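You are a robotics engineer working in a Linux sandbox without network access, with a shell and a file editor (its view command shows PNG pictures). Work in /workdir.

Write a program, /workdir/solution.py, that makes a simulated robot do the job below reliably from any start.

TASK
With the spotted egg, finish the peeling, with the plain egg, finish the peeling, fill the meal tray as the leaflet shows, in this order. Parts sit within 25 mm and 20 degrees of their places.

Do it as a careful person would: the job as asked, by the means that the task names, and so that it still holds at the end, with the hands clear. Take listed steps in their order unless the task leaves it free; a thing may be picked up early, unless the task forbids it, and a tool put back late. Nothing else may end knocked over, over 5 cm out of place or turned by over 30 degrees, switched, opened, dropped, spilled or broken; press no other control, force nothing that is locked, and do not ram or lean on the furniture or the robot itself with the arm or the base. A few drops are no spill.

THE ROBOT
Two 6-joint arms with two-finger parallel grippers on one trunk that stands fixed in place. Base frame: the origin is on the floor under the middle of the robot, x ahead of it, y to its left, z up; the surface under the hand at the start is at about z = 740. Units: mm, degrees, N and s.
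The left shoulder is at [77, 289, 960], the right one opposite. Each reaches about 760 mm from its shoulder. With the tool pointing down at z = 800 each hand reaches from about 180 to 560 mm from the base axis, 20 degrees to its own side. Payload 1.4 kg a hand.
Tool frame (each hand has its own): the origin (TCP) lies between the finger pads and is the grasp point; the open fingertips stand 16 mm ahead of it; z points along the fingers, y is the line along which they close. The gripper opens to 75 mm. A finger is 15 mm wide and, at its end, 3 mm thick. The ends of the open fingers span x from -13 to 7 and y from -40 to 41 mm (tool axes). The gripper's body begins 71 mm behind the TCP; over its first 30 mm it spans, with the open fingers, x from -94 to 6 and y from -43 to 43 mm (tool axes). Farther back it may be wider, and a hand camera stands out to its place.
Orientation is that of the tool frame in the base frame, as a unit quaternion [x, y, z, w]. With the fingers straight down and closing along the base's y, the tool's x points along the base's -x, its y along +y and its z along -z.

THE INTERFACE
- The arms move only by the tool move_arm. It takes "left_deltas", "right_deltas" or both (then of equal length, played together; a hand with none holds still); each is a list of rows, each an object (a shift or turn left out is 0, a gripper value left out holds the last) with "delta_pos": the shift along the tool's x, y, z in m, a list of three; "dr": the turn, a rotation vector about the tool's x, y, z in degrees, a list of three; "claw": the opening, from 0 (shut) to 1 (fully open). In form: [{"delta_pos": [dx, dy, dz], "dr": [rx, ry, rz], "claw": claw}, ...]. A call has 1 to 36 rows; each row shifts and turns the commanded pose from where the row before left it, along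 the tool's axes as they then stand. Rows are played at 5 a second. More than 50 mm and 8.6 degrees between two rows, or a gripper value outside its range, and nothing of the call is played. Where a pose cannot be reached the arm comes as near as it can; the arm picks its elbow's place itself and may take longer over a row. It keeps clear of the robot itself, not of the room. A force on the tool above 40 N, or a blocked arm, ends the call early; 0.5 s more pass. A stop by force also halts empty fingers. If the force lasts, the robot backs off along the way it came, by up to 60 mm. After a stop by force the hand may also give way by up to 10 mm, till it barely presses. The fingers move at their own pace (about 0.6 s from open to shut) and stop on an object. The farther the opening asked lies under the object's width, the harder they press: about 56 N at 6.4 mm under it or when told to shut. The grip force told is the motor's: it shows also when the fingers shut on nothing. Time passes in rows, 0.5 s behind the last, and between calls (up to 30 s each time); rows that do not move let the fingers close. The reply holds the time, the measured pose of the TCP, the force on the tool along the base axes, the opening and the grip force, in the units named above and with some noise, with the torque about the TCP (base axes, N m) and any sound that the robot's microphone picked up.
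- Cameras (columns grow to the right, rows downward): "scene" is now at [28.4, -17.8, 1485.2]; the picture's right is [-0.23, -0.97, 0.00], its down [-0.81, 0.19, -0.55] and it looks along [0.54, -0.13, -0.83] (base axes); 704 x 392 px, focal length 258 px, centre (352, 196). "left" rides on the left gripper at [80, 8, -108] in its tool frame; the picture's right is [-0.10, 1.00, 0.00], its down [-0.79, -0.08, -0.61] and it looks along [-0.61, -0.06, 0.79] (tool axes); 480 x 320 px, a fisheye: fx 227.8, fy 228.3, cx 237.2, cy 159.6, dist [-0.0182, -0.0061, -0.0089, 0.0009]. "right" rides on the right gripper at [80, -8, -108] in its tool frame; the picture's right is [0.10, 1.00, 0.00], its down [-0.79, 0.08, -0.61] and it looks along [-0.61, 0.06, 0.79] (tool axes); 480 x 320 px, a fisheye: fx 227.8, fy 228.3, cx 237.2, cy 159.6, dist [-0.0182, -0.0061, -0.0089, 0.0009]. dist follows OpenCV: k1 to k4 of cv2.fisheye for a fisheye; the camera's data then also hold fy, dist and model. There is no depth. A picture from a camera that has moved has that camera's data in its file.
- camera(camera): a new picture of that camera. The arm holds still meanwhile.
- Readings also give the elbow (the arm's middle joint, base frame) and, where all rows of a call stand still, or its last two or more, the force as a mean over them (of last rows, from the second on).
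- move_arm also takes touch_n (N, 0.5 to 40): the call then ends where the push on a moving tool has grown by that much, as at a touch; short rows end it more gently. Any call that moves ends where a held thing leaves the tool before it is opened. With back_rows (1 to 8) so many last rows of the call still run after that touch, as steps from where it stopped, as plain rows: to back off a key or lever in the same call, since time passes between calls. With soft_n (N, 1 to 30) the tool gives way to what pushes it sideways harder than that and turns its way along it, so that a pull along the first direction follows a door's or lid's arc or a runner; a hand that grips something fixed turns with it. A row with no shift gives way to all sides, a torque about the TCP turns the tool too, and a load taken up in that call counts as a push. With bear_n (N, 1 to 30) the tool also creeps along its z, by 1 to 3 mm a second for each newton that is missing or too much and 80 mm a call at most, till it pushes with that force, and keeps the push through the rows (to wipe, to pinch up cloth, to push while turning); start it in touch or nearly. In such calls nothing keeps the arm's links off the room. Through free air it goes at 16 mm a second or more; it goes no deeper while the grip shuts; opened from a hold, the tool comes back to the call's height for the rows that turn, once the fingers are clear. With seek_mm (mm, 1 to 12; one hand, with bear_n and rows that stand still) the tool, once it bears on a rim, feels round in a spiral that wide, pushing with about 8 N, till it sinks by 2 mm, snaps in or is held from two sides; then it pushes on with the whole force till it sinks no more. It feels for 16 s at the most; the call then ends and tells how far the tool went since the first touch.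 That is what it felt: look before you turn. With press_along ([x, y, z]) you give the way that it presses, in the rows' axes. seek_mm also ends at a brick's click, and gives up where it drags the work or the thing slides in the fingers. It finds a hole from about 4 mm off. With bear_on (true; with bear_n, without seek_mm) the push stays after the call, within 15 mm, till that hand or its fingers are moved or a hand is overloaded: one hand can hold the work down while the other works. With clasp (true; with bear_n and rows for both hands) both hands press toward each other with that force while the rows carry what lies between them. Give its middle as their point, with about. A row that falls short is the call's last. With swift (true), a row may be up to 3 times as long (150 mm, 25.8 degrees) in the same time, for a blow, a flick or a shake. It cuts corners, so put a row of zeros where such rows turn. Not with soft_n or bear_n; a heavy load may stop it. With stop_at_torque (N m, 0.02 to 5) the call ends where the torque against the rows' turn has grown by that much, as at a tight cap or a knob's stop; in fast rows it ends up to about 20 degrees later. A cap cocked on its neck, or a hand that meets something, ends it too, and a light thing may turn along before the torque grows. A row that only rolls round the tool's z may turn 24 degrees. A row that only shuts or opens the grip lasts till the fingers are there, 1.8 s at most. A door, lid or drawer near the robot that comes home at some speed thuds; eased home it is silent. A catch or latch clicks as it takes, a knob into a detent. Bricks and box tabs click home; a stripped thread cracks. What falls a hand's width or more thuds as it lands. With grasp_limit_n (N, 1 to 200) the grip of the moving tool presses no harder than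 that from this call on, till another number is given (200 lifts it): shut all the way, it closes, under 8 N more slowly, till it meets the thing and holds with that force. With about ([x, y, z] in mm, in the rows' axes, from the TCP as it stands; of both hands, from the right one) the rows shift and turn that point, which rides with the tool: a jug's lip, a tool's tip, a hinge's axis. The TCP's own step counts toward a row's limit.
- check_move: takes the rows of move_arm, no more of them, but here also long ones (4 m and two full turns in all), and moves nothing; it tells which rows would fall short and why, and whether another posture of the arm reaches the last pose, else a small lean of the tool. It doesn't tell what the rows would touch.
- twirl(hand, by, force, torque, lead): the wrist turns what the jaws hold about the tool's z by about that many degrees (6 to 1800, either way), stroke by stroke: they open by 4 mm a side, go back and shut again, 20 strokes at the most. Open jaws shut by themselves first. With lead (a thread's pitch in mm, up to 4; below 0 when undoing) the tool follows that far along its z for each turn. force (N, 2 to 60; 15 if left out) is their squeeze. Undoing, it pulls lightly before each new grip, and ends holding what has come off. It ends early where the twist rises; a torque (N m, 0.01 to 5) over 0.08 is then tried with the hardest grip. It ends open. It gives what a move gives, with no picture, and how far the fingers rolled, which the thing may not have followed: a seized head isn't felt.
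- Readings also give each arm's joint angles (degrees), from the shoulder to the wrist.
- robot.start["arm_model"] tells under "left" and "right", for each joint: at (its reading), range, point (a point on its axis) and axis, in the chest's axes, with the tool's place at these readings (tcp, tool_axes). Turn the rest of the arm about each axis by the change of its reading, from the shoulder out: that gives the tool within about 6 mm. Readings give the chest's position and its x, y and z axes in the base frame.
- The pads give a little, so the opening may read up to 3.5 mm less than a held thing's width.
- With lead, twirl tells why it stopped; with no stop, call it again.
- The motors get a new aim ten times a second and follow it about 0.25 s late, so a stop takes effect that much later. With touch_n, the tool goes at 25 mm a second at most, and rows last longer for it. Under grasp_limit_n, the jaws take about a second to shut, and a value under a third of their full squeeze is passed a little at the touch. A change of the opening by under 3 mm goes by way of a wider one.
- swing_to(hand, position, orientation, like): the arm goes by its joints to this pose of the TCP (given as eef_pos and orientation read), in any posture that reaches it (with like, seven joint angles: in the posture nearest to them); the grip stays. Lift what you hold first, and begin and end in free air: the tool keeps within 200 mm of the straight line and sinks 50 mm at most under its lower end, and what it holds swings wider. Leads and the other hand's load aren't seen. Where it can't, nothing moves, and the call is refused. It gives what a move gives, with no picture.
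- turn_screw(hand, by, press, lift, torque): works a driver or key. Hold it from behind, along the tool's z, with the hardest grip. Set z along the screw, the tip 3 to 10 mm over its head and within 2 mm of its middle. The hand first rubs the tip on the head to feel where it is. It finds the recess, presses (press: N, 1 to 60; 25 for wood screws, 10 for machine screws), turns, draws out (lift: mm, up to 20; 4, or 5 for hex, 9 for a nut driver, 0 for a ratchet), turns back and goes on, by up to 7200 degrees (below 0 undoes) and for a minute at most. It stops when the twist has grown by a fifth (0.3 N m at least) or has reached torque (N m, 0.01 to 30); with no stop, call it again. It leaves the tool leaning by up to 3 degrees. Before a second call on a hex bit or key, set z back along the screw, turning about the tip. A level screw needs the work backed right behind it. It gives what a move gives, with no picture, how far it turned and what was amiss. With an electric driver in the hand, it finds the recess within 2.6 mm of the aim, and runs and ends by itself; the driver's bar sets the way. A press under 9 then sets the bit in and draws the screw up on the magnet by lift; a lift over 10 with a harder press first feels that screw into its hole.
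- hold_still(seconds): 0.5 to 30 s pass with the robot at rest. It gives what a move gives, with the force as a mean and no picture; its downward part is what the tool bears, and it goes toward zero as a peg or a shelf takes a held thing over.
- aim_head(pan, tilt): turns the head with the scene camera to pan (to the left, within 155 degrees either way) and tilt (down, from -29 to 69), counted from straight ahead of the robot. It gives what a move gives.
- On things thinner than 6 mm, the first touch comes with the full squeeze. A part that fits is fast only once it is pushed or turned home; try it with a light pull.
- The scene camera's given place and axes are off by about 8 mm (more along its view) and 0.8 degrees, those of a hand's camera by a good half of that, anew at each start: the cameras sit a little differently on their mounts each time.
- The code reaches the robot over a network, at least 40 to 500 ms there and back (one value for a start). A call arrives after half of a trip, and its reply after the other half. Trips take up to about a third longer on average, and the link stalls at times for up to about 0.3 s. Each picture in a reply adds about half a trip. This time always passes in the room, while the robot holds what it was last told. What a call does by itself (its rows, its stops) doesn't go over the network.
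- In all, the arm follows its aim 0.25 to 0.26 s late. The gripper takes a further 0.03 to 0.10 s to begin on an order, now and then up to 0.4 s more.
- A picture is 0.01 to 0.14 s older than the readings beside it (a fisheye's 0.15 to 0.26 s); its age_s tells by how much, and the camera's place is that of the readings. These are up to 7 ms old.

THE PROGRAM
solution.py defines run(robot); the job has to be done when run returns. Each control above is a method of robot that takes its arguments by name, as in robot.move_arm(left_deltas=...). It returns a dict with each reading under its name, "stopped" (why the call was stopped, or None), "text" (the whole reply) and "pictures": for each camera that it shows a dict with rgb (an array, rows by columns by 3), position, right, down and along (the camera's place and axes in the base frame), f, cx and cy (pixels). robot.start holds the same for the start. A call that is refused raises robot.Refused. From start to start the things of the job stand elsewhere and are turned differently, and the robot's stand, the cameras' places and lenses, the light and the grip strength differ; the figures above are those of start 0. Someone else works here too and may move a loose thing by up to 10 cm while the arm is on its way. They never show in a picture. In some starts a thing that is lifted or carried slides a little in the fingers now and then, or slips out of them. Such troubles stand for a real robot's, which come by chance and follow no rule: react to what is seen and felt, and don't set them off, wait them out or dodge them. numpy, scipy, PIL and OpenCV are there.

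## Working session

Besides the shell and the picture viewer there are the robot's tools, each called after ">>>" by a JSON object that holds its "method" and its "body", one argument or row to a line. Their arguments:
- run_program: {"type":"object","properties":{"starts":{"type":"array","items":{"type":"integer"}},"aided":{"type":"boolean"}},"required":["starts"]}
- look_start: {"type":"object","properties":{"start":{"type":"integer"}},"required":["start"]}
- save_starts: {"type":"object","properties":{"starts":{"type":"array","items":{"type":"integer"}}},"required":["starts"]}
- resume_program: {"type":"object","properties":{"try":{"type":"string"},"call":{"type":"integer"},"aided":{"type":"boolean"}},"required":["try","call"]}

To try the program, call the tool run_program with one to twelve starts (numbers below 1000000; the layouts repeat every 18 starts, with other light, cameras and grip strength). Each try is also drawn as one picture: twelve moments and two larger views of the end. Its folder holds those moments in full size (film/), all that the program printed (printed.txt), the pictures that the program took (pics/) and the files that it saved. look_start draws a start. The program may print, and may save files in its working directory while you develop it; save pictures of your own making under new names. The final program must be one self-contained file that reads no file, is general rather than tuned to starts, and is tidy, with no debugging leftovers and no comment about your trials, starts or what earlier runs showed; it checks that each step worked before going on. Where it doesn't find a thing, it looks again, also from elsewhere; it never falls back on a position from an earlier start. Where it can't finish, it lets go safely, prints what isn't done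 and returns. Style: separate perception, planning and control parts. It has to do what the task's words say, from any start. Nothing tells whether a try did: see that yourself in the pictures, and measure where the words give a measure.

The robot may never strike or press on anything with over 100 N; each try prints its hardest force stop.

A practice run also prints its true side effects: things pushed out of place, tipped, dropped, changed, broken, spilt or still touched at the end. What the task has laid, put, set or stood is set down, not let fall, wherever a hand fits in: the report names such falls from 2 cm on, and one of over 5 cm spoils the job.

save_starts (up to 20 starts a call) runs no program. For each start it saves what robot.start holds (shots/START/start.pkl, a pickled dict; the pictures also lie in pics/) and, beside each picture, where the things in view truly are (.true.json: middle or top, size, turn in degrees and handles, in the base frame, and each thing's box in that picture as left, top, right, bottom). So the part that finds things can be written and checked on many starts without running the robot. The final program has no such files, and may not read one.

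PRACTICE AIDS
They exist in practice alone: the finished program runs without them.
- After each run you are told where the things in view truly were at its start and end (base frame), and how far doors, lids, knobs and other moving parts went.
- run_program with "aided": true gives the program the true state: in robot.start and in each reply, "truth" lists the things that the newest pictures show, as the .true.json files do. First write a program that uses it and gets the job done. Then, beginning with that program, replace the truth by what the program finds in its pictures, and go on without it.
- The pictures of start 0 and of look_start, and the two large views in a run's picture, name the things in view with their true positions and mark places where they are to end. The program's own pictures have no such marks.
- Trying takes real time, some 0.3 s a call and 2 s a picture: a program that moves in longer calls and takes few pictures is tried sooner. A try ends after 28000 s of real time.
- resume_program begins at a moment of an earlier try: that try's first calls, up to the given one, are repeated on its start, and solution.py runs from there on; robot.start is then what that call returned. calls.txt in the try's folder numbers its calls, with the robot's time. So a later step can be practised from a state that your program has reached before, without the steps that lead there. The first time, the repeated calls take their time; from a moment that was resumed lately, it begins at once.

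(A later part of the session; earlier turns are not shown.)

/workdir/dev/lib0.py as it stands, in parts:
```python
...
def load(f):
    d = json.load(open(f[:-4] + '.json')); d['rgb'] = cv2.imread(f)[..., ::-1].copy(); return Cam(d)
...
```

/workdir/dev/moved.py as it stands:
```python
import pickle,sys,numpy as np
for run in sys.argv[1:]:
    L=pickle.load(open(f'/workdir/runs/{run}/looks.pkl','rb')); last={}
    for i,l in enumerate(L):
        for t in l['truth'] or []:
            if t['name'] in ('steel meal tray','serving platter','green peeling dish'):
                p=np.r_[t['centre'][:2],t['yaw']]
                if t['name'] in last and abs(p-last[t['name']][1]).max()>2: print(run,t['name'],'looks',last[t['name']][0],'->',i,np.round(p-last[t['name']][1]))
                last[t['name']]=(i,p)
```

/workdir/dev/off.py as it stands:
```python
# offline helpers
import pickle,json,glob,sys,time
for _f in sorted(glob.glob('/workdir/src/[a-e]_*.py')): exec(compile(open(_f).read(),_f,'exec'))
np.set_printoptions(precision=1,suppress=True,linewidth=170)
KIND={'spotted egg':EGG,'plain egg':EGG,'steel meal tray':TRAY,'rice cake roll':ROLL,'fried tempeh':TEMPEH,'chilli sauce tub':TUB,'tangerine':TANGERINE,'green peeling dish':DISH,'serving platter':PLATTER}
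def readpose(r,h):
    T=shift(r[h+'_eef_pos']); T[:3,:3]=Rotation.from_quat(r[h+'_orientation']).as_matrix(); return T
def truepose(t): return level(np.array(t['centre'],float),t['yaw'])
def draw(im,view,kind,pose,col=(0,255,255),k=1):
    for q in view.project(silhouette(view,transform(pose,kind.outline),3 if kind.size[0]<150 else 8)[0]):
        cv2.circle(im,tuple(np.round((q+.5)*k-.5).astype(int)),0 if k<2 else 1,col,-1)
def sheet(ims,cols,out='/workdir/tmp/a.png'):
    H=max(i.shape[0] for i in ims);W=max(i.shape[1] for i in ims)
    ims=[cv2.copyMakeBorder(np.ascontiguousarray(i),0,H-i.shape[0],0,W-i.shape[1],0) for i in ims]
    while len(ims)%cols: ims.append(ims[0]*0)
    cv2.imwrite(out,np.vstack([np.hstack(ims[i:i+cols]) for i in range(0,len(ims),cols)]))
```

```bash
cd /workdir; cat dev/trace.py | head -120; grep -nE "^ ?(6[4-9]|7[0-4]) " runs/039_start89/moves.txt | cut -c1-300; python dev/moved.py 039_start89
```

```text
# ---- development trace
import time as _time, pickle as _pickle, traceback as _tb
np.set_printoptions(precision=1, suppress=True, linewidth=200)
_LOG = open('trace.txt', 'w', buffering=1); _LOOKS = []; _S = {'t': 0, 'truth': None, 'pics': 0, 'calls': 0}
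_KIND = {'spotted egg':EGG,'plain egg':EGG,'steel meal tray':TRAY,'rice cake roll':ROLL,'fried tempeh':TEMPEH,'chilli sauce tub':TUB,'tangerine':TANGERINE,'green peeling dish':DISH,'serving platter':PLATTER}
def _log(*a): print('%3d t%.0f' % (_S['calls'], _S['t']), *a, file=_LOG)
def _ang(h, T):
    z, x, y = Rotation.from_matrix((T @ turn(Y, 180))[:3, :3]).as_euler('ZXY', degrees=True)
    return '%s%s(r%d c%d l%d t%d)' % (h[0], np.round(at(T)).astype(int).tolist(), norm((at(T) - arm_base(h))[:2]), wrap(z - azimuth(h, at(T))), -y, x)
class _Robot:
    def __init__(s, r): s.r = r; s.start = r.start; s.Refused = r.Refused
    def __getattr__(s, n):
        def call(**k):
            _S['calls'] += 1
            r = getattr(s.r, n)(**k); _S['t'] = r.get('t', _S['t'])
            if n == 'camera': _S['truth'] = r.get('truth'); _S['pics'] += 1; _S['picture'] = r['pictures'][k['camera']]
            x = [l for l in r['text'].split('\n') if not l.startswith(('t:', 'left_', 'right_', 'chest', 'head pan', 'left joints', 'right joints', 'stops so far'))]
            if x and n == 'move_arm': _log('   >>', x)
            return r
        return call
def _wrap(cls, name, after):
    f = getattr(cls, name) if cls else globals()[name]
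    def g(*a, **k):
        t = _time.process_time(); r = f(*a, **k); after(r, _time.process_time() - t, *a, **k); return r
    setattr(cls, name, g) if cls else globals().__setitem__(name, g)
def _err(th):
    c = [t for t in _S['truth'] or [] if _KIND.get(t['name']) is th.kind and (th.kind is not EGG or t['name'] == th.name)]
    if not c: return '%s%s' % (th.name[:4], np.round(at(th.pose)[:2]).astype(int).tolist())
    t = min(c, key=lambda t: norm(np.subtract(t['centre'], at(th.pose))))
    return '%s(%.0f,%.0f,%.0f;%.0f)' % (th.name[:4], *(at(th.pose) - t['centre']), wrap(yaw_of(th.pose) - t['yaw'], th.kind.period) if th.kind.period else 0) + ('~%.0f' % (np.degrees(np.arccos(np.clip(th.pose[2, :3] @ [0, -.375, .927], -1, 1))) - t['tilt']) if th.kind is EGG else '')
_look0 = Job.look; _insp0 = inspect; _alook0 = Arm.look; _take0 = Arm._take
def _take(s, r): s.reply = r; _take0(s, r)
Arm._take = _take
_cor0 = Arm.correct
def _cor(s, *a): _S['bias'] = s.bias(s.reading); _cor0(s, *a)
Arm.correct = _cor
def inspect(view, *a):
    r = _insp0(view, *a); _S['seen'] = (view, r[0]); return r
def _look(s, arm, *wanted):
    before = {t.name: t.pose for t in s.table.things}; hold = s.hold; t = _time.process_time(); cal = bool(arm.gaugings); _S['seen'] = None
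    try: return _look0(s, arm, *wanted)
    finally:
      if _S['seen']:
        view, shown = _S['seen']; bias = _S['bias']; view = view.moved(arm.pose @ inverse(nudged(arm.reading, bias)))
        _LOOKS.append(dict(picture={k: v for k, v in _S['picture'].items() if k != 'rgb'}, jpg=cv2.imencode('.png', view.rgb[..., ::-1])[1], hand=arm.hand, reading=arm.reading, opening=arm.opening, bias0=bias, bias=arm.bias(arm.reading), cam=view.pose,
            before=before, after={t.name: t.pose for t in s.table.things}, shown=[t.name for t in shown], wanted=[t.name for t in wanted], held=s.held and s.held.name, hold0=hold, hold=s.hold, truth=_S['truth'], leaflet=s.table.leaflet, calibrated=cal, tint=view.tint, litter=s.table.litter.astype(np.uint8)))
        _log('look#%d' % (len(_LOOKS) - 1), _ang(arm.hand, arm.pose), 'bias', arm.bias(arm.reading)[2:5], 'by', (arm.bias(arm.reading) - bias)[2:5], *map(_err, shown), *['MISSING ' + w.name for w in wanted if w not in shown],
             *(['held', _err(s.held), 'same' if s.hold is hold else step_between(hold, s.hold)] if s.held else []), 'cpu%.1f' % (_time.process_time() - t))
Job.look = _look
_wrap(None, 'cheapest', lambda r, t, *a: _log('plan cpu%.1f' % t, r and r.grasp and '%.1f %s -> %s gap%.0f' % (r.cost, _ang(r.arm.hand, r.grasp.tool), _ang(r.arm.hand, r.place), r.grasp.gap)))
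_wrap(None, 'survey', lambda r, t, v, tb, *w: _log('survey cpu%.1f' % t, *map(_err, r), 'leaflet', tb.leaflet is not None and np.r_[at(tb.leaflet)[:2], yaw_of(tb.leaflet)]))
_wrap(None, 'litter_at', lambda r, t, tb, p, rad: rad == 36 and _log('area', r))
_wrap(Arm, 'grip', lambda r, t, s, f: _log('grip', f, _ang(s.hand, s.pose), 'opening', s.opening, 'force', s.reply[s.hand + '_grasp_force']))
_wrap(Arm, 'stroke_down', lambda r, t, s, *a: _log('pressed %.1f' % r, _ang(s.hand, s.pose), 'opening', s.opening))
_sc0 = Arm.scour
def _sc(s, p, *a):
    go = s.go; got = []
    def g(*a): go(*a); d = at(s.pose) - at(p); y = unit(p[:3, 1] * [1, 1, 0]); got.append('%.0f/%.0f/%.0f(%.1f)' % (dot(d, y), dot(d, np.cross(Z, y)), d[2], s.opening))
    s.go = g
    try: _sc0(s, p, *a)
    finally: del s.go; _log('scoured', _ang(s.hand, s.pose), *got)
Arm.scour = _sc
_dr0 = Arm.draw
def _dr(s, p, *a):
    go = s.go; got = []
    def g(*a): go(*a); got.append(str(at(s.pose) - at(p)))
    s.go = g
    try: _dr0(s, p, *a)
    finally: del s.go; _log('drew', at(a[0]) - at(p), *got[-3:-1])
Arm.draw = _dr
_wrap(Arm, 'rest_on_floor', lambda r, t, s, g, d: _log('rested', _ang(s.hand, s.pose), 'miss', step_between(g, s.pose), 'aim', at(s.aim) - at(s.pose)))
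_wrap(Arm, 'come_down', lambda r, t, s, g: _log('down', _ang(s.hand, s.pose), 'miss', step_between(g, s.pose)))
_wrap(Arm, 'scoop', lambda r, t, s, g, *a: _log('scooped', _ang(s.hand, s.pose), 'miss', step_between(g, s.pose), 'aim', at(s.aim) - at(s.pose), s.opening))
for _n in ('rub_flanks', 'scour_egg'): _wrap(Job, _n, lambda r, t, s, e, *w: _log('RUB', e.name, np.array(list(w[-1].values())), 'up', e.pose[2, :3] * 10))
_wrap(Job, 'let_go', lambda r, t, s, a, o, **k: _log('let go %.1f' % o))
_wrap(Job, 'serve', lambda r, t, s, f, *a: _log('SERVED', f.name, f.pose is not None and step_between(meal_place(s.table, f), levelled(f.pose))[[0, 1, 5]]))
_wrap(Job, 'peel', lambda r, t, s, e: _log('PEELED', e.name, r))
_wrap(Job, 'draw_nearer', lambda r, t, s, e: _log('DRAWN', e.name, r, at(e.pose), yaw_of(e.pose)))
_wrap(None, 'relay_places', lambda r, t, *a: _log('relay cpu%.1f' % t, r and len(r.cost)))
_rec0 = Job.recover
def _rec(s):
    _log('SETBACK', s.setback); _S['n'] = _S.get('n', 0) + 1
    if _S['n'] > 14: raise RuntimeError('too many setbacks')
    return _rec0(s)
Job.recover = _rec
_run0 = run
def run(robot):
    try: _run0(_Robot(robot))
    except Exception: _log(_tb.format_exc()); print(_tb.format_exc()[-500:])
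    finally: _log('end pics', _S['pics'], 'cpu %.0f' % _time.process_time()); _pickle.dump(_LOOKS, open('looks.pkl', 'wb'))
_MOV = open('moves.txt', 'w', buffering=1); _play0 = Arm._play
def _play(s, commands, *a, **k):
    try: _play0(s, commands, *a, **k)
    finally: print(_S['calls'], len(commands), _ang(s.hand, s.pose), 'cmd-read', step_between(s.reading, commands[-1]), 'trim', s.trim, 'open', s.opening, 'F', s.reply[s.hand + '_ft_force'], 'j', s.reply.get(s.hand + '_joint angles'), file=_MOV)
Arm._play = _play
51:64 4 r[740, -46, 774](r726 c60 l47 t-47) cmd-read [-19.1  -6.9 -39.6  -2.1   6.3  -0.4] trim [ 1.7 -1.4 -3.4  0.2  0.1  0.3] open 42.4 F [2.8, 0.5, 1.9] j [18.0, 90.3, 0.0, 25.7, 7.4, 65.5, -71.6]
52:65 2 r[738, -46, 767](r723 c61 l46 t-46) cmd-read [-16.3  -6.7 -32.7  -1.5   5.4  -0.4] trim [ 1.7 -1.4 -3.4  0.2  0.1  0.3] open 35.1 F [1.2, 0.2, 3.0] j [18.2, 91.3, 0.0, 24.1, 9.1, 65.7, -71.8]
53:66 2 r[738, -46, 767](r723 c61 l46 t-46) cmd-read [-16.3  -6.7 -32.7  -1.5   5.4  -0.4] trim [ 1.7 -1.4 -3.4  0.2  0.1  0.3] open 35.1 F [2.0, 0.6, 3.6] j [18.2, 91.3, 0.0, 24.2, 9.1, 65.7, -71.8]
54:67 12 r[734, -48, 793](r719 c62 l45 t-44) cmd-read [ 5.6  0.5 13.5  0.6 -2.2  0.2] trim [ 1.7 -1.4 -3.4  0.2  0.1  0.3] open 35.0 F [-3.1, -1.1, 0.9] j [18.0, 86.8, 0.0, 25.6, 14.5, 65.2, -71.6]
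55:68 3 r[732, -48, 802](r717 c62 l45 t-44) cmd-read [ 6.8  1.  22.2  0.7 -2.8  0.2] trim [ 1.7 -1.4 -3.4  0.2  0.1  0.3] open 35.0 F [1.6, 0.9, -1.3] j [18.0, 85.5, 0.0, 25.9, 16.0, 65.2, -71.6]
56:69 23 r[591, -346, 813](r532 c30 l41 t-26) cmd-read [ 5.8 -4.   9.9 -0.2 -1.8 -0.7] trim [0. 0. 4. 0. 0. 0.] open 35.0 F [1.1, -0.2, -1.5] j [-2.0, 41.2, 0.0, 101.3, -6.3, 90.3, -38.1]
57:70 1 r[591, -346, 813](r532 c30 l41 t-26) cmd-read [ 5.8 -4.   9.9 -0.2 -1.8 -0.7] trim [0. 0. 4. 0. 0. 0.] open 35.0 F [-0.2, -0.2, -1.4] j [-2.0, 41.2, 0.0, 101.3, -6.3, 90.3, -38.1]
58:72 6 r[615, -302, 812](r554 c45 l43 t-31) cmd-read [ 7.8  0.2  8.8 -0.2 -2.4  0.7] trim [0. 0. 4. 0. 0. 0.] open 35.0 F [-1.7, -1.0, -0.5] j [-0.2, 43.9, 0.0, 100.7, -11.8, 77.9, -53.6]
59:73 1 r[615, -302, 812](r554 c45 l43 t-31) cmd-read [ 7.8  0.2  8.7 -0.2 -2.4  0.7] trim [0. 0. 4. 0. 0. 0.] open 35.0 F [0.0, -0.4, -1.3] j [-0.2, 43.9, 0.0, 100.8, -11.8, 78.0, -53.6]
039_start89 steel meal tray looks 6 -> 7 [-21.   1.   0.]
039_start89 steel meal tray looks 10 -> 11 [-21. -21. -10.]
039_start89 serving platter looks 10 -> 11 [ -5. -15.  -1.]
```

```bash
cd /workdir; cat runs/039_start107/trace.txt | cut -c1-240 | sed -n 1,200p | grep -vE "plan cpu.*None|relay cpu" | head -70
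```

```text
  4 t8 survey cpu3.9 dish(12,19,0;1) tray(12,7,0;-0) plat(13,7,0;0) firs(19,4,-0;-0) seco(24,12,-0;-1) tub(12,6,0;0) spot(17,19,0;44)~-4 plai(17,15,0;18)~-4 temp(19,6,0;2) tang(15,6,0;0) leaflet [777.6  29.1   0. ]
  7 t18 look#0 r[515, -62, 876](r513 c0 l18 t0) bias [ 0.6  1.8 -3.2] by [ 0.6  1.8 -3.2] tray(2,-4,0;4) cpu0.8
  7 t18 plan cpu1.0 6.1 r[528, -476, 767](r500 c23 l17 t0) -> r[511, -7, 770](r538 c56 l16 t-7) gap9
 10 t24 look#1 r[529, -476, 827](r501 c22 l17 t0) bias [ 2.9 -0.9 -2.9] by [ 2.1 -0.  -0. ] firs(-1,2,-0;3) cpu1.1
 13 t28 look#2 r[508, -478, 820](r482 c27 l16 t0) bias [ 4.9 -1.  -2.9] by [ 2.3  0.  -0. ] firs(1,4,-0;3) cpu1.0
 18 t34 look#3 r[510, -476, 801](r483 c27 l17 t0) bias [ 5.6 -1.  -2.9] by [ 0.7  0.  -0. ] firs(2,6,-0;4) cpu0.8
 20 t37 down r[513, -475, 769](r485 c27 l17 t0) miss [ 0.7 -0.1  2.   0.1 -0.1  0.2]
 23 t41 grip 15 r[512, -475, 765](r484 c27 l16 t0) opening 36.6 force 14.3
 28 t51 look#4 r[510, -10, 814](r535 c56 l16 t-7) bias [ 1.   2.  -2.9] by [-0.6  0.3 -0.4] tray(9,-1,0;4) held firs(6,-3,-2;4) [-0.   0.1 -1.3  0.2  0.4 -0.6] cpu0.6
 35 t61 let go 42.1
 37 t62 look#5 r[518, -1, 828](r546 c55 l21 t-8) bias [ 1.5  2.1 -2.7] by [-0.3  0.1  0.2] tray(10,-2,0;4) firs(7,-2,-1;3) cpu0.8
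 37 t62 SERVED first roll [   0.4   -1.1 -179.5]
 37 t62 plan cpu4.5 3.9 r[732, -34, 766](r722 c58 l23 t0) -> r[479, -2, 770](r514 c54 l23 t0) gap9
 40 t73 look#6 r[618, -73, 871](r602 c0 l39 t1) bias [10.5  2.7 -2.6] by [5.  1.4 0.4] tray(4,-9,0;3) seco(6,1,-0;2) cpu0.9
 40 t73 plan cpu5.0 4.3 r[715, -36, 767](r706 c-117 l16 t0) -> r[474, -8, 770](r506 c53 l17 t0) gap9
 40 t73 plan cpu2.3 1.9 r[463, -59, 768](r469 c-30 l12 t0) -> r[421, -59, 768](r434 c-33 l12 t0) gap0
 44 t89 look#7 r[463, -60, 820](r468 c-30 l12 t0) bias [-0.7  1.8 -3.7] by [-2.3 -0.5 -0.8] tray(-1,-1,0;4) firs(-3,-1,-1;3) cpu0.7
 49 t99 drew [-42.   0.   0.] [-1.4  0.2 -1.2] [-35.3   0.8  -3.3]
 51 t100 look#8 r[420, -51, 811](r437 c-34 l12 t0) bias [-0.5  1.9 -3.6] by [ 0.3 -0.1 -0. ] tray(-1,-1,0;4) cpu2.2
 51 t100 DRAWN tray True [508.8 -49.7 753. ] -90.72902853910543
 51 t100 plan cpu5.4 4.0 l[715, -37, 763](r736 c-68 l5 t0) -> l[441, 8, 767](r479 c-53 l4 t0) gap9
 54 t112 look#9 r[631, -73, 857](r614 c0 l39 t0) bias [ 9.8  2.1 -3.3] by [ 2.6 -0.   0. ] seco(8,1,-0;3) cpu0.2
 54 t112 plan cpu5.4 4.0 l[716, -43, 763](r740 c112 l5 t0) -> l[441, 8, 767](r479 c-53 l4 t0) gap9
 54 t112 plan cpu2.5 16.3 r[713, -48, 781](r700 c64 l33 t-47) -> r[678, -144, 773](r637 c30 l33 t-31) gap18
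 57 t127 look#10 r[652, -44, 833](r645 c61 l32 t-46) bias [11.3  2.5 -2.6] by [-0.6  0.   0. ] seco(12,2,-0;2) cpu0.2
 61 t132 look#11 r[688, -45, 815](r678 c61 l38 t-47) bias [11.6  2.3 -2.6] by [-0.2 -0.   0. ] seco(12,1,-0;1) cpu0.2
 63 t135 down r[718, -48, 781](r704 c63 l37 t-46) miss [ 0.3  1.   0.  -0.1  0.1  0.2]
 64 t137 rested r[727, -44, 780](r714 c61 l39 t-49) miss [10.1  4.6 -1.2  1.  -2.5  0.1] aim [-10.1  -4.6 -28.8]
 68 t145 scooped r[731, -44, 768](r718 c61 l40 t-50) miss [ 13.6   5.5 -13.3   1.3  -3.5   0.5] aim [-13.6  -5.5 -28.7] 41.4
 70 t148 grip 30 r[731, -45, 767](r717 c61 l40 t-50) opening 35.0 force 27.6
 75 t155 look#12 r[670, -95, 806](r643 c27 l36 t-30) bias [ 8.5  3.1 -3.3] by [ 0.1  0.7 -0. ] tray(7,-9,0;3) held seco(8,-1,0;3) [ 2.7 -0.2 -4.6  0.7  1.7 -0.5] cpu0.6
 82 t166 let go 50.5
 84 t166 look#13 r[662, -64, 837](r646 c23 l41 t-31) bias [10.7  3.4 -3.2] by [1.6 0.  0. ] seco(13,1,-0;3) cpu0.2
 84 t166 plan cpu0.3 15.3 r[675, -114, 764](r642 c28 l41 t-10) -> r[448, -33, 768](r470 c57 l41 t-2) gap9
 88 t171 look#14 r[670, -106, 827](r639 c27 l41 t-10) bias [10.4  2.2 -2.7] by [ 1.  -0.2  0.2] tray(7,-11,0;4) seco(10,-0,-0;4) cpu0.6
 93 t176 look#15 r[669, -112, 792](r637 c29 l40 t-10) bias [11.3  2.1 -2.6] by [ 1.  -0.   0.1] tray(6,-11,0;4) seco(9,1,-0;4) cpu0.6
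 96 t180 down r[669, -113, 764](r637 c29 l40 t-9) miss [-2.3  1.5 -0.5 -0.1  0.3  0.1]
 99 t184 grip 15 r[673, -114, 763](r640 c29 l41 t-9) opening 36.0 force 16.0
104 t192 look#16 r[448, -40, 814](r467 c58 l39 t-1) bias [ 3.7  1.  -1.9] by [-1.  -0.3  0.1] tray(5,2,0;3) firs(-1,0,-1;6) held seco(2,1,-2;3) same cpu0.9
107 t195 look#17 r[441, -20, 817](r472 c51 l33 t5) bias [ 2.3  1.  -2.2] by [-0.2 -0.1 -0.1] tray(6,1,0;3) held seco(3,1,-3;3) [-0.5 -1.   1.5  0.5 -2.6  0.7] cpu0.6
115 t207 let go 44.8
117 t207 look#18 r[447, -12, 849](r481 c53 l36 t-2) bias [ 4.   1.4 -1.8] by [-0.3  0.   0.2] tray(7,1,0;3) seco(4,1,-1;3) firs(3,-3,-1;3) cpu1.2
117 t207 plan cpu16.0 10.7 l[496, -17, 770](r538 c125 l17 t-10) -> l[448, 39, 770](r467 c-61 l17 t-10) gap9
117 t207 plan cpu1.0 13.4 r[506, 19, 789](r548 c-56 l18 t49) -> r[497, 7, 789](r534 c-56 l18 t49) gap0
120 t240 look#19 r[506, 18, 845](r547 c-57 l17 t49) bias [12.3  2.6 -1.5] by [ 0.9 -0.2  0.6] tray(6,-0,0;2) seco(3,-1,-1;2) cpu0.7
125 t249 drew [ -8.5 -12.3   0. ] [ 4.3  1.9 -4.1] [-2.6 -7.3 -4.8]
127 t250 look#20 r[500, 8, 831](r537 c-53 l21 t52) bias [12.8  2.7 -1.5] by [-0.  0. -0.] seco(5,-3,-1;2) cpu0.3
127 t250 DRAWN second roll True [485.9   1.1 761. ] 91.34361157505012
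127 t250 plan cpu16.5 10.7 l[485, -27, 770](r536 c128 l16 t-9) -> l[448, 38, 770](r468 c-61 l17 t-9) gap9
127 t250 plan cpu1.3 14.6 r[487, -30, 769](r505 c58 l35 t0) -> r[346, 91, 765](r484 c-2 l35 t0) gap4
130 t277 look#21 r[486, -30, 822](r504 c58 l34 t0) bias [ 2.9  0.9 -2.2] by [-0.4 -0.3 -0.2] tray(7,-3,0;3) seco(3,-3,-1;4) firs(0,-4,-1;4) cpu1.1
133 t281 look#22 r[486, -29, 802](r504 c60 l35 t0) bias [ 3.8  0.9 -2. ] by [1.  0.  0.2] tray(7,-2,0;3) seco(3,-2,-1;4) firs(-3,-2,-1;7) cpu1.1
134 t284 down r[486, -28, 768](r505 c60 l35 t0) miss [ 0.5  0.3 -0.2  0.2  0.2  0.1]
136 t288 grip 15 r[485, -28, 767](r504 c60 l35 t0) opening 36.8 force 13.7
137 t290    >> ['stopped in row 7 (right hand): the held thing left the tool; the commanded pose is now the measured one']
137 t290 SETBACK the right arm stopped: stopped in row 7 (right hand): the held thing left the tool; the commanded pose is now the measured one
143 t298 let go 10.0
145 t299 look#23 r[482, -33, 867](r499 c60 l34 t1) bias [ 1.5  0.6 -2.3] by [-1.8 -0.2 -0.2] tray(7,-3,0;3) seco(4,-4,-1;4) firs(4,-9,-1;2) cpu0.8
145 t299 plan cpu12.7 11.2 l[480, -33, 770](r535 c130 l17 t-9) -> l[449, 35, 770](r470 c-60 l17 t-10) gap9
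145 t299 plan cpu0.9 14.1 l[495, -16, 785](r538 c-89 l0 t43) -> l[497, -1, 785](r530 c-91 l0 t43) gap0
149 t336 look#24 l[497, -12, 861](r536 c-89 l0 t43) bias [22.6 -0.   0. ] by [22.6 -0.   0. ] seco(9,7,-1;0) firs(7,6,-1;1) cpu2.2
149 t336 SETBACK no way to get at the second roll
152 t342 let go 10.3
152 t342 SETBACK the tray leaves no way to go on
155 t346 let go 85.0
159 t359 look#25 r[483, -73, 874](r479 c0 l14 t0) bias [-0.   1.7 -3.6] by [-0.8  0.1 -0.2] tray(-1,-4,0;3) seco(-3,-6,-1;5) firs(-3,-9,-1;4) cpu0.8
159 t359 plan cpu12.8 11.4 l[473, -34, 770](r531 c131 l11 t-9) -> l[440, 34, 770](r464 c-59 l11 t-10) gap9
159 t359 plan cpu4.6 15.9 r[477, -55, 769](r483 c62 l29 t10) -> r[330, -79, 766](r348 c33 l29 t10) gap4
162 t385 look#26 r[487, -56, 826](r491 c62 l28 t9) bias [-0.8  0.2 -2.7] by [ 0.1 -0.2 -0.2] tray(6,-2,0;3) seco(3,-2,-1;4) firs(7,-4,-1;-3) cpu1.0
167 t396 look#27 r[486, -51, 798](r493 c62 l35 t10) bias [ 0.9  0.2 -2.2] by [1.3 0.1 0.3] tray(4,1,0;3) seco(-0,5,-1;4) cpu0.7
```

```bash
cd /workdir; sed -n '/^def note_pose/,$p' src/b_perception.py | head -260; grep -n "^def \|^class " src/b_perception.py
```

```text
def note_pose(table, thing, pose):
    """Note where a thing has been seen to rest; what lies in a vessel goes along with it."""
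    before, inside, position = thing.pose, table.contents(thing), table.at_rest(thing.kind, at(pose))
    thing.pose = shift(position) @ attitude(pose) if thing.kind is EGG else level(position, yaw_of(pose))
    for food in inside:
        food.pose = thing.pose @ inverse(before) @ food.pose


def steadied(view, egg, fit):
    """The pose of an egg's fit; if the egg lies as before, with its attitude averaged over the views of it."""
    unmoved = norm(at(fit.pose) - at(egg.pose)) < 14 and angle_between(fit.pose, egg.pose) < 35
    weight = (fit.visible * unit(at(view.pose) - at(fit.pose))[2]) ** 2
    egg.certainty = weight + unmoved * min(egg.certainty, 1.0)
    return nudged(fit.pose, (1 - weight / egg.certainty) * step_between(attitude(fit.pose), attitude(egg.pose)))


def push_back_leaflet(table, food):
    """Correct the leaflet's rough pose where a food, seen from close up, would lie under its edge."""
    if table.leaflet is not None:
        local = transform(inverse(table.leaflet) @ food.pose, food.kind.outline)
        table.leaflet = table.leaflet @ shift(np.max(local[abs(local[:, 1]) < LEAFLET_WIDTH / 2 - 30, 0] + 8, initial=0).clip(max=25) * X)


def fit_held(view, thing, tool):
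    """Pose of a thing between the fingers, where it may have slid or swung; None if it can't be made out."""
    view = view.moved(inverse(tool))
    swing = 12 if thing.kind.period else 3
    fit = fit_outline(view, thing.kind, inverse(tool) @ thing.pose, (1.0, 0.7, 4, 3, swing, 4), FOOD_REACHES, thing.scale)
    return tool @ fit.pose if is_plausible(view, thing.kind, fit) else None


def hide_food(view, food):
    size = 2 * food.kind.half
    body = food.kind.outline if food.kind is not TUB else np.vstack(
        [rounded_rectangle(*size[:2], food.kind.corner, z) for z in (-size[2] / 2, size[2] / 2)])
    view.hide(transform(food.pose, body))


def gap_to(thing, position):
    """How far a position lies beside a thing, seen from above."""
    local = transform(inverse(levelled(thing.pose)), position[None])[0] * [1, 1, 0]
    return prism_distance(local, (*thing.kind.half[:2], 500), thing.kind.corner)


def without_neighbours(view, table, thing):
    """The view with the other foods round a thing marked as hidden."""
    view = copy(view)
    for other in table.foods:
        if other is not thing and other.pose is not None and norm(at(other.pose) - at(thing.pose)) < 2 * SEARCH_REACH:
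            hide_food(view, other)
    return view


def without_rims(view, table, kind, position):
    """The view with what the tray and the platter cover before a food that lies in or behind them marked as hidden."""
    view = copy(view)
    for vessel in (table.tray, table.platter):
        if kind in HOLLOWS or vessel.pose is None or gap_to(vessel, position) > 70:
            continue
        columns, rows = np.meshgrid(*(np.arange(0, n, 2) for n in view.seen.shape[::-1]))
        rim = view.on_plane(np.stack([columns, rows], -1), TABLE_Z + vessel.kind.size[2])
        before = dot(rim - position, unit((at(view.pose) - position) * [1, 1, 0])) > 12
        covered = before & (norm(rim - position) < 100)
        local = transform(inverse(vessel.pose), rim[covered])
        if vessel.covers(position):
            covered[covered] = hollow_distance(vessel.kind, local) > -1
        else:
            covered[covered] = prism_distance(local, vessel.kind.half, vessel.kind.corner) < 1
        view.seen = view.seen & (cv2.resize(covered.astype(np.uint8), view.seen.shape[::-1]) == 0)
    return view


def is_telling(thing, fit, tool):
    """Whether a fit that wasn't asked for is better than what is known: a vessel's must be
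    sure, and a distant food's only tells that it has moved."""
    if thing.kind in HOLLOWS:
        return fit.agreeing > 0.78 and fit.visible > 0.35
    return gap_to(thing, at(tool)) < 80 or norm(at(fit.pose) - at(thing.pose)) > 18


def inspect(view, table, tool, doubt, wanted=(), held=None):
    """Update the things near the hand from a picture of its camera, searching widely for the wanted ones.
    Returns the things shown and the error found in the tool's height and tilt."""
    def near(things, limit):
        close = [thing for thing in things if thing.pose is not None and thing is not held
                 and (thing in wanted or gap_to(thing, at(tool)) < limit)]
        return sorted(close, key=lambda thing: (thing not in wanted, gap_to(thing, at(tool))))

    shown, corrected, gauge = [], tool, None
    for thing in near(table.vessels, 110) + near(table.foods, 140):
        alone = without_neighbours(view, table, thing)
        if thing not in wanted and share_in_view(alone, table, thing) < (0.35 if thing.kind in HOLLOWS else 0.62):
            continue
        gauged = gauge is not None and gap_to(gauge, at(thing.pose)) < 45
        fit = find_close_up(alone, table, thing, (0.3, 0.3) if gauged else doubt, SEARCH_REACH if thing in wanted else 40)
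        if fit is None or thing not in wanted and not is_telling(thing, fit, tool):
            continue
        if gauge is None or thing in wanted[:1] and not gauged:
            change = nudged(corrected, levelling_step(table, thing, fit.pose, corrected)) @ inverse(corrected)
            view, fit.pose, corrected, gauge = view.moved(change), change @ fit.pose, change @ corrected, thing
        note_pose(table, thing, steadied(view, thing, fit) if thing.kind is EGG else fit.pose)
        if thing.kind not in HOLLOWS:
            push_back_leaflet(table, thing)
        shown.append(thing)
    if all(egg in shown for egg in table.eggs):
        tell_eggs_apart(view, table)
    if table.dish in shown:
        note_litter(view, table)
    return shown, step_between(tool, corrected)


def tell_eggs_apart(view, table):
    """Give the eggs, both in view, each other's pose if the plain one has the more spots."""
    spotted, plain = table.eggs
    if spottiness(view, plain.pose) > spottiness(view, spotted.pose) + 0.025:
        spotted.pose, plain.pose = plain.pose, spotted.pose


def colour_misfit(view, kind, pose):
    """How far the colour at a pose lies from that of the kind, for the kinds that are all orange."""
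    typical = {EGG: -0.48, TEMPEH: -0.63, TANGERINE: -0.9}
    pixels = view.project(transform(pose, 0.5 * kind.outline))
    return abs(np.median(sample(view.blue, pixels)) - typical[kind]) if kind in typical else 0.0


def find_alike(view, table, things, ruled_out):
    """Rough poses for things of one colour anywhere on the table, as far as they can be seen."""
    middle, reach = WORK_AREA.mean(0), np.ptp(WORK_AREA, axis=0) / 2
    places, costs = [], {}
    for kind in dict.fromkeys(thing.kind for thing in things):
        for score, pose in search(view, kind, np.r_[middle, TABLE_Z + kind.half[2]], reach, table.leaflet, len(things) + 2):
            position = view.on_plane(view.project(at(pose)), table.at_rest(kind, at(pose))[2])
            fit = fit_outline(view, kind, shift(position) @ attitude(pose), (8, 8, 0.1, 0.1, 0.1, 8), (4, 2.5, 2))
            if score + fit.agreeing < 0.9 or any(norm(position - other) < 36 for other in ruled_out):
                continue
            place = next((k for k, other in enumerate(places) if norm(other - position) < 36), len(places))
            if place == len(places):
                places.append(position)
            costs[kind, place] = (colour_misfit(view, kind, fit.pose) - score - 0.5 * fit.agreeing, fit.pose)
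    matrix = np.full((len(things), len(places) + len(things)), 0.5)
    for row, thing in enumerate(things):
        expected = table.dish.pose if thing.pose is None and thing.kind is EGG else thing.pose
        for place, position in enumerate(places):
            strayed = 0.5 if expected is None else ramp(norm((position - at(expected))[:2]), 0, 200)
            matrix[row, place] = costs.get((thing.kind, place), [9])[0] + 0.8 * strayed
    return {things[row]: costs[things[row].kind, place][1]
            for row, place in zip(*linear_sum_assignment(matrix)) if place < len(places)}


def survey(view, table, wanted, ruled_out=()):
    """Find the wanted things in a wide view of the table, though not at the positions ruled out,
    and return those that it shows. A pose known from close up is kept unless the thing has clearly moved."""
    if table.leaflet is None:
        table.leaflet = find_leaflet(view)
    shown = []
    for group in ([table.dish], [table.tray], [table.platter], *([food for food in table.foods if food.kind in kinds]
                  for kinds in ((ROLL,), (TUB,), (EGG, TEMPEH, TANGERINE)))):
        poses = find_alike(view, table, group, ruled_out) if set(group) & set(wanted) else {}
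        for thing in (thing for thing in poses if thing in wanted):
            shown.append(thing)
            pose = tray_direction(view, poses[thing]) if thing.pose is None and thing.kind is TRAY else poses[thing]
            if thing.pose is None or norm((at(pose) - at(thing.pose))[:2]) > 35:
                note_pose(table, thing, turned_like(pose, thing.kind, thing.pose))
    return shown
13:def camera_pose(picture):
20:def sample(image, pixels):
25:class View:
129:def silhouette(view, points, spacing=3.0):
139:def along_loop(corners, spacing):
150:def image_normals(view, points, directions, inside):
159:def find_steps(image, seen, pixels, normals, reach, least, either_way=False):
176:def tray_seams():
187:def seams_in_view(view, pose):
194:def in_sight(view, pixels, normals):
198:def outline_of(view, kind, pose):
208:def outline_edges(view, kind, pose, reach):
227:def inner_edges(view, kind, pose, reach):
247:class Fit:
253:def fit_outline(view, kind, guess, spread, reaches, scale=1.0):
276:def seam_strength(view, pose, offsets=np.zeros((1, 3))):
284:def fit_tray(view, guess, spread):
300:def footprint(view, body, grid):
309:def correlate(image, template):
313:def behind_leaflet(view, leaflet, points):
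322:def search(view, kind, middle, reach, leaflet=None, most=4):
350:def tray_direction(view, pose):
363:def leaflet_points(across, up):
370:def find_leaflet(view):
394:def egg_pixels(view, poses):
400:def egg_matches(view, poses, offsets):
414:def fit_egg(view, egg, position, height_doubt):
440:def egg_match(view, pose):
444:def spottiness(view, pose):
455:def note_litter(view, table):
468:def litter_at(table, points, radius):
481:def mount_error(view, tool):
508:def hide_hand(view, tool, opening):
519:def share_in_view(view, table, thing):
524:def is_plausible(view, kind, fit, trust=0.0):
536:def turned_like(pose, kind, earlier):
542:def fit_close_up(view, table, thing, guess, doubt):
555:def find_close_up(view, table, thing, doubt, reach):
584:def levelling_step(table, thing, pose, tool):
591:def note_pose(table, thing, pose):
599:def steadied(view, egg, fit):
607:def push_back_leaflet(table, food):
614:def fit_held(view, thing, tool):
622:def hide_food(view, food):
629:def gap_to(thing, position):
635:def without_neighbours(view, table, thing):
644:def without_rims(view, table, kind, position):
663:def is_telling(thing, fit, tool):
671:def inspect(view, table, tool, doubt, wanted=(), held=None):
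702:def tell_eggs_apart(view, table):
709:def colour_misfit(view, kind, pose):
716:def find_alike(view, table, things, ruled_out):
740:def survey(view, table, wanted, ruled_out=()):
```

```bash
cd /workdir; sed -n 519,590p src/b_perception.py; sed -n '/^class Thing/,$p' src/a_geometry.py | head -140; grep -n "MEAL" -A10 src/a_geometry.py | head -30; cat dev/looks.py dev/state.py
```

```text
def share_in_view(view, table, thing):
    view = without_rims(view, table, thing.kind, at(thing.pose))
    return sample(view.seen, view.project(silhouette(view, outline_of(view, thing.kind, thing.pose))[0])).mean()


def is_plausible(view, kind, fit, trust=0.0):
    """Whether a fit has the kind's outline and colour. With `trust`, from 0 to 1, less of the outline will do."""
    body = outline_of(view, kind, fit.pose)
    middle = (body.min(0) + body.max(0)) / 2
    shrunk = middle + (body - middle) * (0.93 if kind in HOLLOWS else 0.6)
    pixels = view.project(silhouette(view, shrunk)[0])
    seen = sample(view.seen, pixels)
    coloured = dot(sample(view.colour_of(kind), pixels), seen) > 0.5 * seen.sum()
    return (coloured and fit.visible > 0.3 and fit.agreeing > (0.5 if kind is EGG else 0.62) - 0.19 * trust
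            and (kind is not EGG or egg_match(view, fit.pose) > 0.08))


def turned_like(pose, kind, earlier):
    """Of a level pose and the same turned half round, the one nearer to an earlier pose."""
    flip = earlier is not None and kind.period > 0 and dot(pose[:3, 0], earlier[:3, 0]) < 0
    return pose @ turn(Z, 180) if flip else pose


def fit_close_up(view, table, thing, guess, doubt):
    """Fit of a thing in a hand's picture, from a guess; `doubt` is that of the view's height and tilt."""
    kind = thing.kind
    if kind is EGG:
        return fit_egg(view, thing, table.at_rest(kind, at(guess)), doubt[0] + 1)
    guess = level(table.at_rest(kind, at(guess)), yaw_of(turned_like(guess, kind, thing.pose)))
    tilt = doubt[1] if kind in HOLLOWS else 0.1
    spread = (15, 15, doubt[0], tilt, tilt, 8 if kind.period else 0.1)
    if kind is TRAY:
        return fit_tray(view, guess, spread)
    return fit_outline(view, kind, guess, spread, VESSEL_REACHES if kind in HOLLOWS else FOOD_REACHES)


def find_close_up(view, table, thing, doubt, reach):
    """Fit of a thing where it last was or, failing that, within reach of there; None if there is none."""
    kind = thing.kind

    def fits_from(guesses, doubt):
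        for guess in guesses:
            clear = without_rims(view, table, kind, at(guess))
            fit = fit_close_up(clear, table, thing, guess, doubt)
            taken = any(other is not thing and other.pose is not None and kind not in HOLLOWS
                        and other.distance(at(fit.pose)[None])[0] < 0 for other in table.foods)
            trust = ramp(norm(at(fit.pose) - at(thing.pose)), 25, 12) * (kind not in HOLLOWS)
            if is_plausible(clear, kind, fit, trust) and not taken:
                yield fit

    def quality(fit):
        turned = abs(wrap(yaw_of(fit.pose) - yaw_of(thing.pose), kind.period or 1))
        strayed = norm(at(fit.pose) - at(thing.pose))
        return fit.agreeing + 0.5 * fit.visible - 0.15 * ramp(turned, 15, 80) - 0.15 * ramp(strayed, 15, 100)

    fits = list(fits_from([thing.pose], doubt))
    if not (fits and fits[0].agreeing > (0.7 if kind is EGG else 0.8)):
        guesses = [pose for _, pose in search(view, kind, at(thing.pose), reach, table.leaflet, 1 if kind in HOLLOWS else 3)]
        if kind in HOLLOWS:
            guesses += [thing.pose] + [shift(at(pose)) @ attitude(thing.pose) for pose in guesses]
            doubt = np.multiply(doubt, 2)
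        fits += fits_from(guesses, doubt)
    return max(fits, key=quality, default=None)


def levelling_step(table, thing, pose, tool):
    """The rise and the tilt of the tool that would show a thing, seen at `pose`, level and at rest."""
    position = table.at_rest(thing.kind, at(pose))
    level_pose = level(position, yaw_of(pose)) if thing.kind in HOLLOWS else shift(position) @ attitude(pose)
    return step_between(tool, level_pose @ inverse(pose) @ tool) * [0, 0, 1, 1, 1, 0]


class Thing:
    name: str
    kind: Kind
    pose: np.ndarray = None
    peeled: bool = False
    certainty: float = 0.0      # weight of the views that an egg's attitude rests on

    @property
    def scale(self):
        return 0.96 if self.peeled else 1.0

    def distance(self, points, floor=True):
        """Signed distance from points to the thing's surface; of a vessel, with or without its floor."""
        local = transform(inverse(self.pose), points)
        outside = prism_distance(local, self.kind.half, self.kind.corner, self.kind.edge)
        if self.kind in HOLLOWS:
            near = outside < 40
            outside[near] = np.maximum(outside[near], -hollow_distance(self.kind, local[near], floor))
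        return outside

    def covers(self, position, margin=0.0):
        """Whether a position lies over or under the thing."""
        local = transform(inverse(self.pose), position[None])[0] * [1, 1, 0]
        return prism_distance(local, (*self.kind.half[:2], 500), self.kind.corner) < margin


class Table:
    """What stands on the table, as last seen."""

    def __init__(self):
        self.dish, self.tray, self.platter = (Thing(kind.name, kind) for kind in (DISH, TRAY, PLATTER))
        self.foods = [Thing(name, kind) for name, kind, *_ in MEAL]
        self.everything = [self.dish, self.tray, self.platter, *self.foods]
        self.leaflet = None
        self.litter = np.zeros(DISH_FLOOR.shape[:2])    # 1 where loose shell was last seen on the dish's floor

    @property
    def vessels(self):
        return [vessel for vessel in (self.dish, self.tray, self.platter) if vessel.pose is not None]

    @property
    def things(self):
        return [thing for thing in self.everything if thing.pose is not None]

    @property
    def eggs(self):
        return [food for food in self.foods if food.kind is EGG]

    def contents(self, thing):
        """The foods that lie in a thing."""
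        return [food for food in self.foods if thing in self.vessels and food.pose is not None and thing.covers(at(food.pose))]

    def at_rest(self, kind, position):
        """The position with the height that a thing of this kind has when it lies there."""
        floors = [HOLLOWS[v.kind][0] for v in self.vessels if kind not in HOLLOWS and v.covers(position)]
        return np.r_[position[:2], TABLE_Z + max(floors, default=0) + kind.half[2]]
261:MEAL = (('spotted egg', EGG, -98.0, 55.7, 90.0), ('plain egg', EGG, -48.8, 55.7, 90.0),
262-        ('first roll', ROLL, -54.4, -22.7, 0.0), ('second roll', ROLL, -54.4, -68.7, 0.0),
263-        ('tempeh', TEMPEH, 78.8, -45.7, 0.0), ('tub', TUB, 22.5, 55.7, 0.0),
264-        ('tangerine', TANGERINE, 95.8, 55.7, 0.0))
265-
266-# An egg's x points to its pointed end and its z to the patch that is already peeled.
267-# The shell that is left is in four pieces: opposite the patch, on the blunt end, and on both flanks.
268-UNDERSIDE, CAP, FLANKS = 'underside', 'blunt end', 'flanks'
269-
270-# The edge of that shell: degrees round from the patch, and degrees from the pointed end.
271-SHELL_EDGE = np.array([[-180, 52], [-92, 43], [-55, 48], [-42, 58], [-30, 72], [-38, 103], [-20, 113], [-4, 121],
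--
338:        self.foods = [Thing(name, kind) for name, kind, *_ in MEAL]
339-        self.everything = [self.dish, self.tray, self.platter, *self.foods]
340-        self.leaflet = None
341-        self.litter = np.zeros(DISH_FLOOR.shape[:2])    # 1 where loose shell was last seen on the dish's floor
342-
343-    @property
344-    def vessels(self):
345-        return [vessel for vessel in (self.dish, self.tray, self.platter) if vessel.pose is not None]
346-
347-    @property
348-    def things(self):
exec(open('/workdir/dev/off.py').read())
def load_looks(run): 
    import io
    return pickle.load(open(f'/workdir/runs/{run}/looks.pkl','rb'))
def view_of(L,after=True):
    bgr=cv2.imdecode(L['jpg'],1); pic=dict(L['picture'],rgb=bgr[...,::-1].copy())
    tool1=nudged(L['reading'],L['bias']); tool0=nudged(L['reading'],L['bias0'])
    tool=tool1 if after else tool0
    v=View(pic,camera_pose(pic),L['tint']); v.pose=tool@inverse(tool1)@L['cam']; hide_hand(v,tool,L['opening'])
    return v,tool,bgr
def table_from(L,key='before'):
    tb=Table(); tb.leaflet=L['leaflet']
    for t in [tb.dish,tb.tray,tb.platter]+tb.foods: t.pose=L[key].get(t.name)
    return tb
def named(tb,n): return next(t for t in [tb.dish,tb.tray,tb.platter]+tb.foods if t.name==n)
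def overlay(L,crop=None,k=1,label='',tb=None,shown=None,v=None):
    v0,tool,bgr=view_of(L); v=v or v0; tb=tb or table_from(L,'after'); shown=L['shown'] if shown is None else shown
    im=cv2.resize(bgr,None,fx=k,fy=k,interpolation=cv2.INTER_CUBIC)
    for t in tb.things:
        if gap_to(t,at(tool))<200:
            col=(0,255,255) if t.name in shown else (255,255,0) if t.name==L['held'] else (0,0,255)
            draw(im,v,t.kind,t.pose,col,k)
            if t.kind is EGG:
                P,N=on_egg(np.array([0,0,0,0.]),np.array([10,45,80,110.])); P=transform(t.pose,P); N=transform(attitude(t.pose),N)
                for q,n,p in zip(v.project(P),N,P):
                    if dot(n,at(v.pose)-p)>0: cv2.circle(im,tuple(np.round((q+.5)*k-.5).astype(int)),2,(255,0,0),-1)
    if crop is not None:
        c=v.project(at(named(tb,crop[0]).pose)); h=crop[1]
        im=cv2.copyMakeBorder(im,*[int(400*k)]*4,0); x,y=((c.clip(-100,600)+400)*k).astype(int); h=int(h*k); im=im[y-h:y+h,x-h:x+h].copy()
    cv2.putText(im,label,(3,14),0,.5,(255,255,255),1); return im
if __name__=='__main__' and len(sys.argv)>3 and sys.argv[0].endswith('looks.py'):
    Ls=load_looks(sys.argv[1]); cols=int(sys.argv[2]); k=float(sys.argv[3]); crop=None if sys.argv[4]=='-' else (sys.argv[4].split(':')[0],int(sys.argv[4].split(':')[1]))
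    sheet([overlay(Ls[int(i)],crop,k,i) for i in sys.argv[5:]],cols)
exec(open('/workdir/dev/looks.py').read())
class BiasedArm:
    def __init__(s,h,bias=np.zeros(6)): s.hand=h; s.shunned=[]; s.b=bias; s.pose=parking(h)
    def reach_margin(s,T,*c):
        T=nudged(T,-s.b); return np.min([reach_margin(s.hand,P) for P in (T,*(f(T) for f in c))],0)
def state(run,i):
    Ls=load_looks(run); L=Ls[i]; tb=table_from(L,'after'); b={}
    for M in Ls[:i+1]: b[M['hand']]=M['bias']
    return tb,[BiasedArm(h,b.get(h,np.zeros(6))) for h in SIDE]
def ang(h,T):
    z,x,y=Rotation.from_matrix((T@turn(Y,180))[:3,:3]).as_euler('ZXY',degrees=True)
    return '%s(r%d c%d l%d t%d)'%(np.round(at(T)).astype(int).tolist(),norm((at(T)-arm_base(h))[:2]),wrap(z-azimuth(h,at(T))),-y,x)
```

```bash
cd /workdir; python - <<'E'
import pickle, numpy as np
np.set_printoptions(precision=0, suppress=True)
L=pickle.load(open('runs/039_start107/looks.pkl','rb'))
for k in (5,7,8,15,16,17,18,19):
    l=L[k]
    print(k, l['shown'], {n:(l['after'][n][:3,3] if l['after'].get(n) is not None else None) for n in ('first roll','second roll')}, [np.array(t['centre']) for t in l['truth'] if 'roll' in t['name']])
E
python dev/looks.py 039_start107 3 1 - 8 16 17 18
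```

```text
5 ['tray', 'first roll'] {'first roll': array([526.,   2., 761.]), 'second roll': array([732., -29., 758.])} [array([519.,   4., 762.]), array([708., -41., 758.])]
7 ['tray', 'first roll'] {'first roll': array([516.,   3., 761.]), 'second roll': array([714., -40., 758.])} [array([519.,   4., 762.]), array([708., -41., 758.])]
8 ['tray'] {'first roll': array([488.,   4., 761.]), 'second roll': array([714., -40., 758.])} [array([492.,   5., 762.]), array([708., -41., 758.])]
15 ['tray', 'second roll'] {'first roll': array([496.,  -6., 761.]), 'second roll': array([694., -92., 758.])} [array([492.,   5., 762.]), array([685., -93., 758.])]
16 ['tray', 'first roll'] {'first roll': array([441.,  17., 761.]), 'second roll': array([447.,  -9., 808.])} [array([442.,  17., 762.]), array([445., -10., 810.])]
17 ['tray'] {'first roll': array([442.,  16., 761.]), 'second roll': array([442.,  11., 806.])} [array([442.,  17., 762.]), array([439.,  10., 809.])]
18 ['tray', 'second roll', 'first roll'] {'first roll': array([443.,  14., 761.]), 'second roll': array([498.,  11., 761.])} [array([440.,  17., 762.]), array([494.,  10., 762.])]
19 ['tray', 'second roll'] {'first roll': array([443.,  14., 761.]), 'second roll': array([497.,   9., 761.])} [array([440.,  17., 762.]), array([494.,  10., 762.])]
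```

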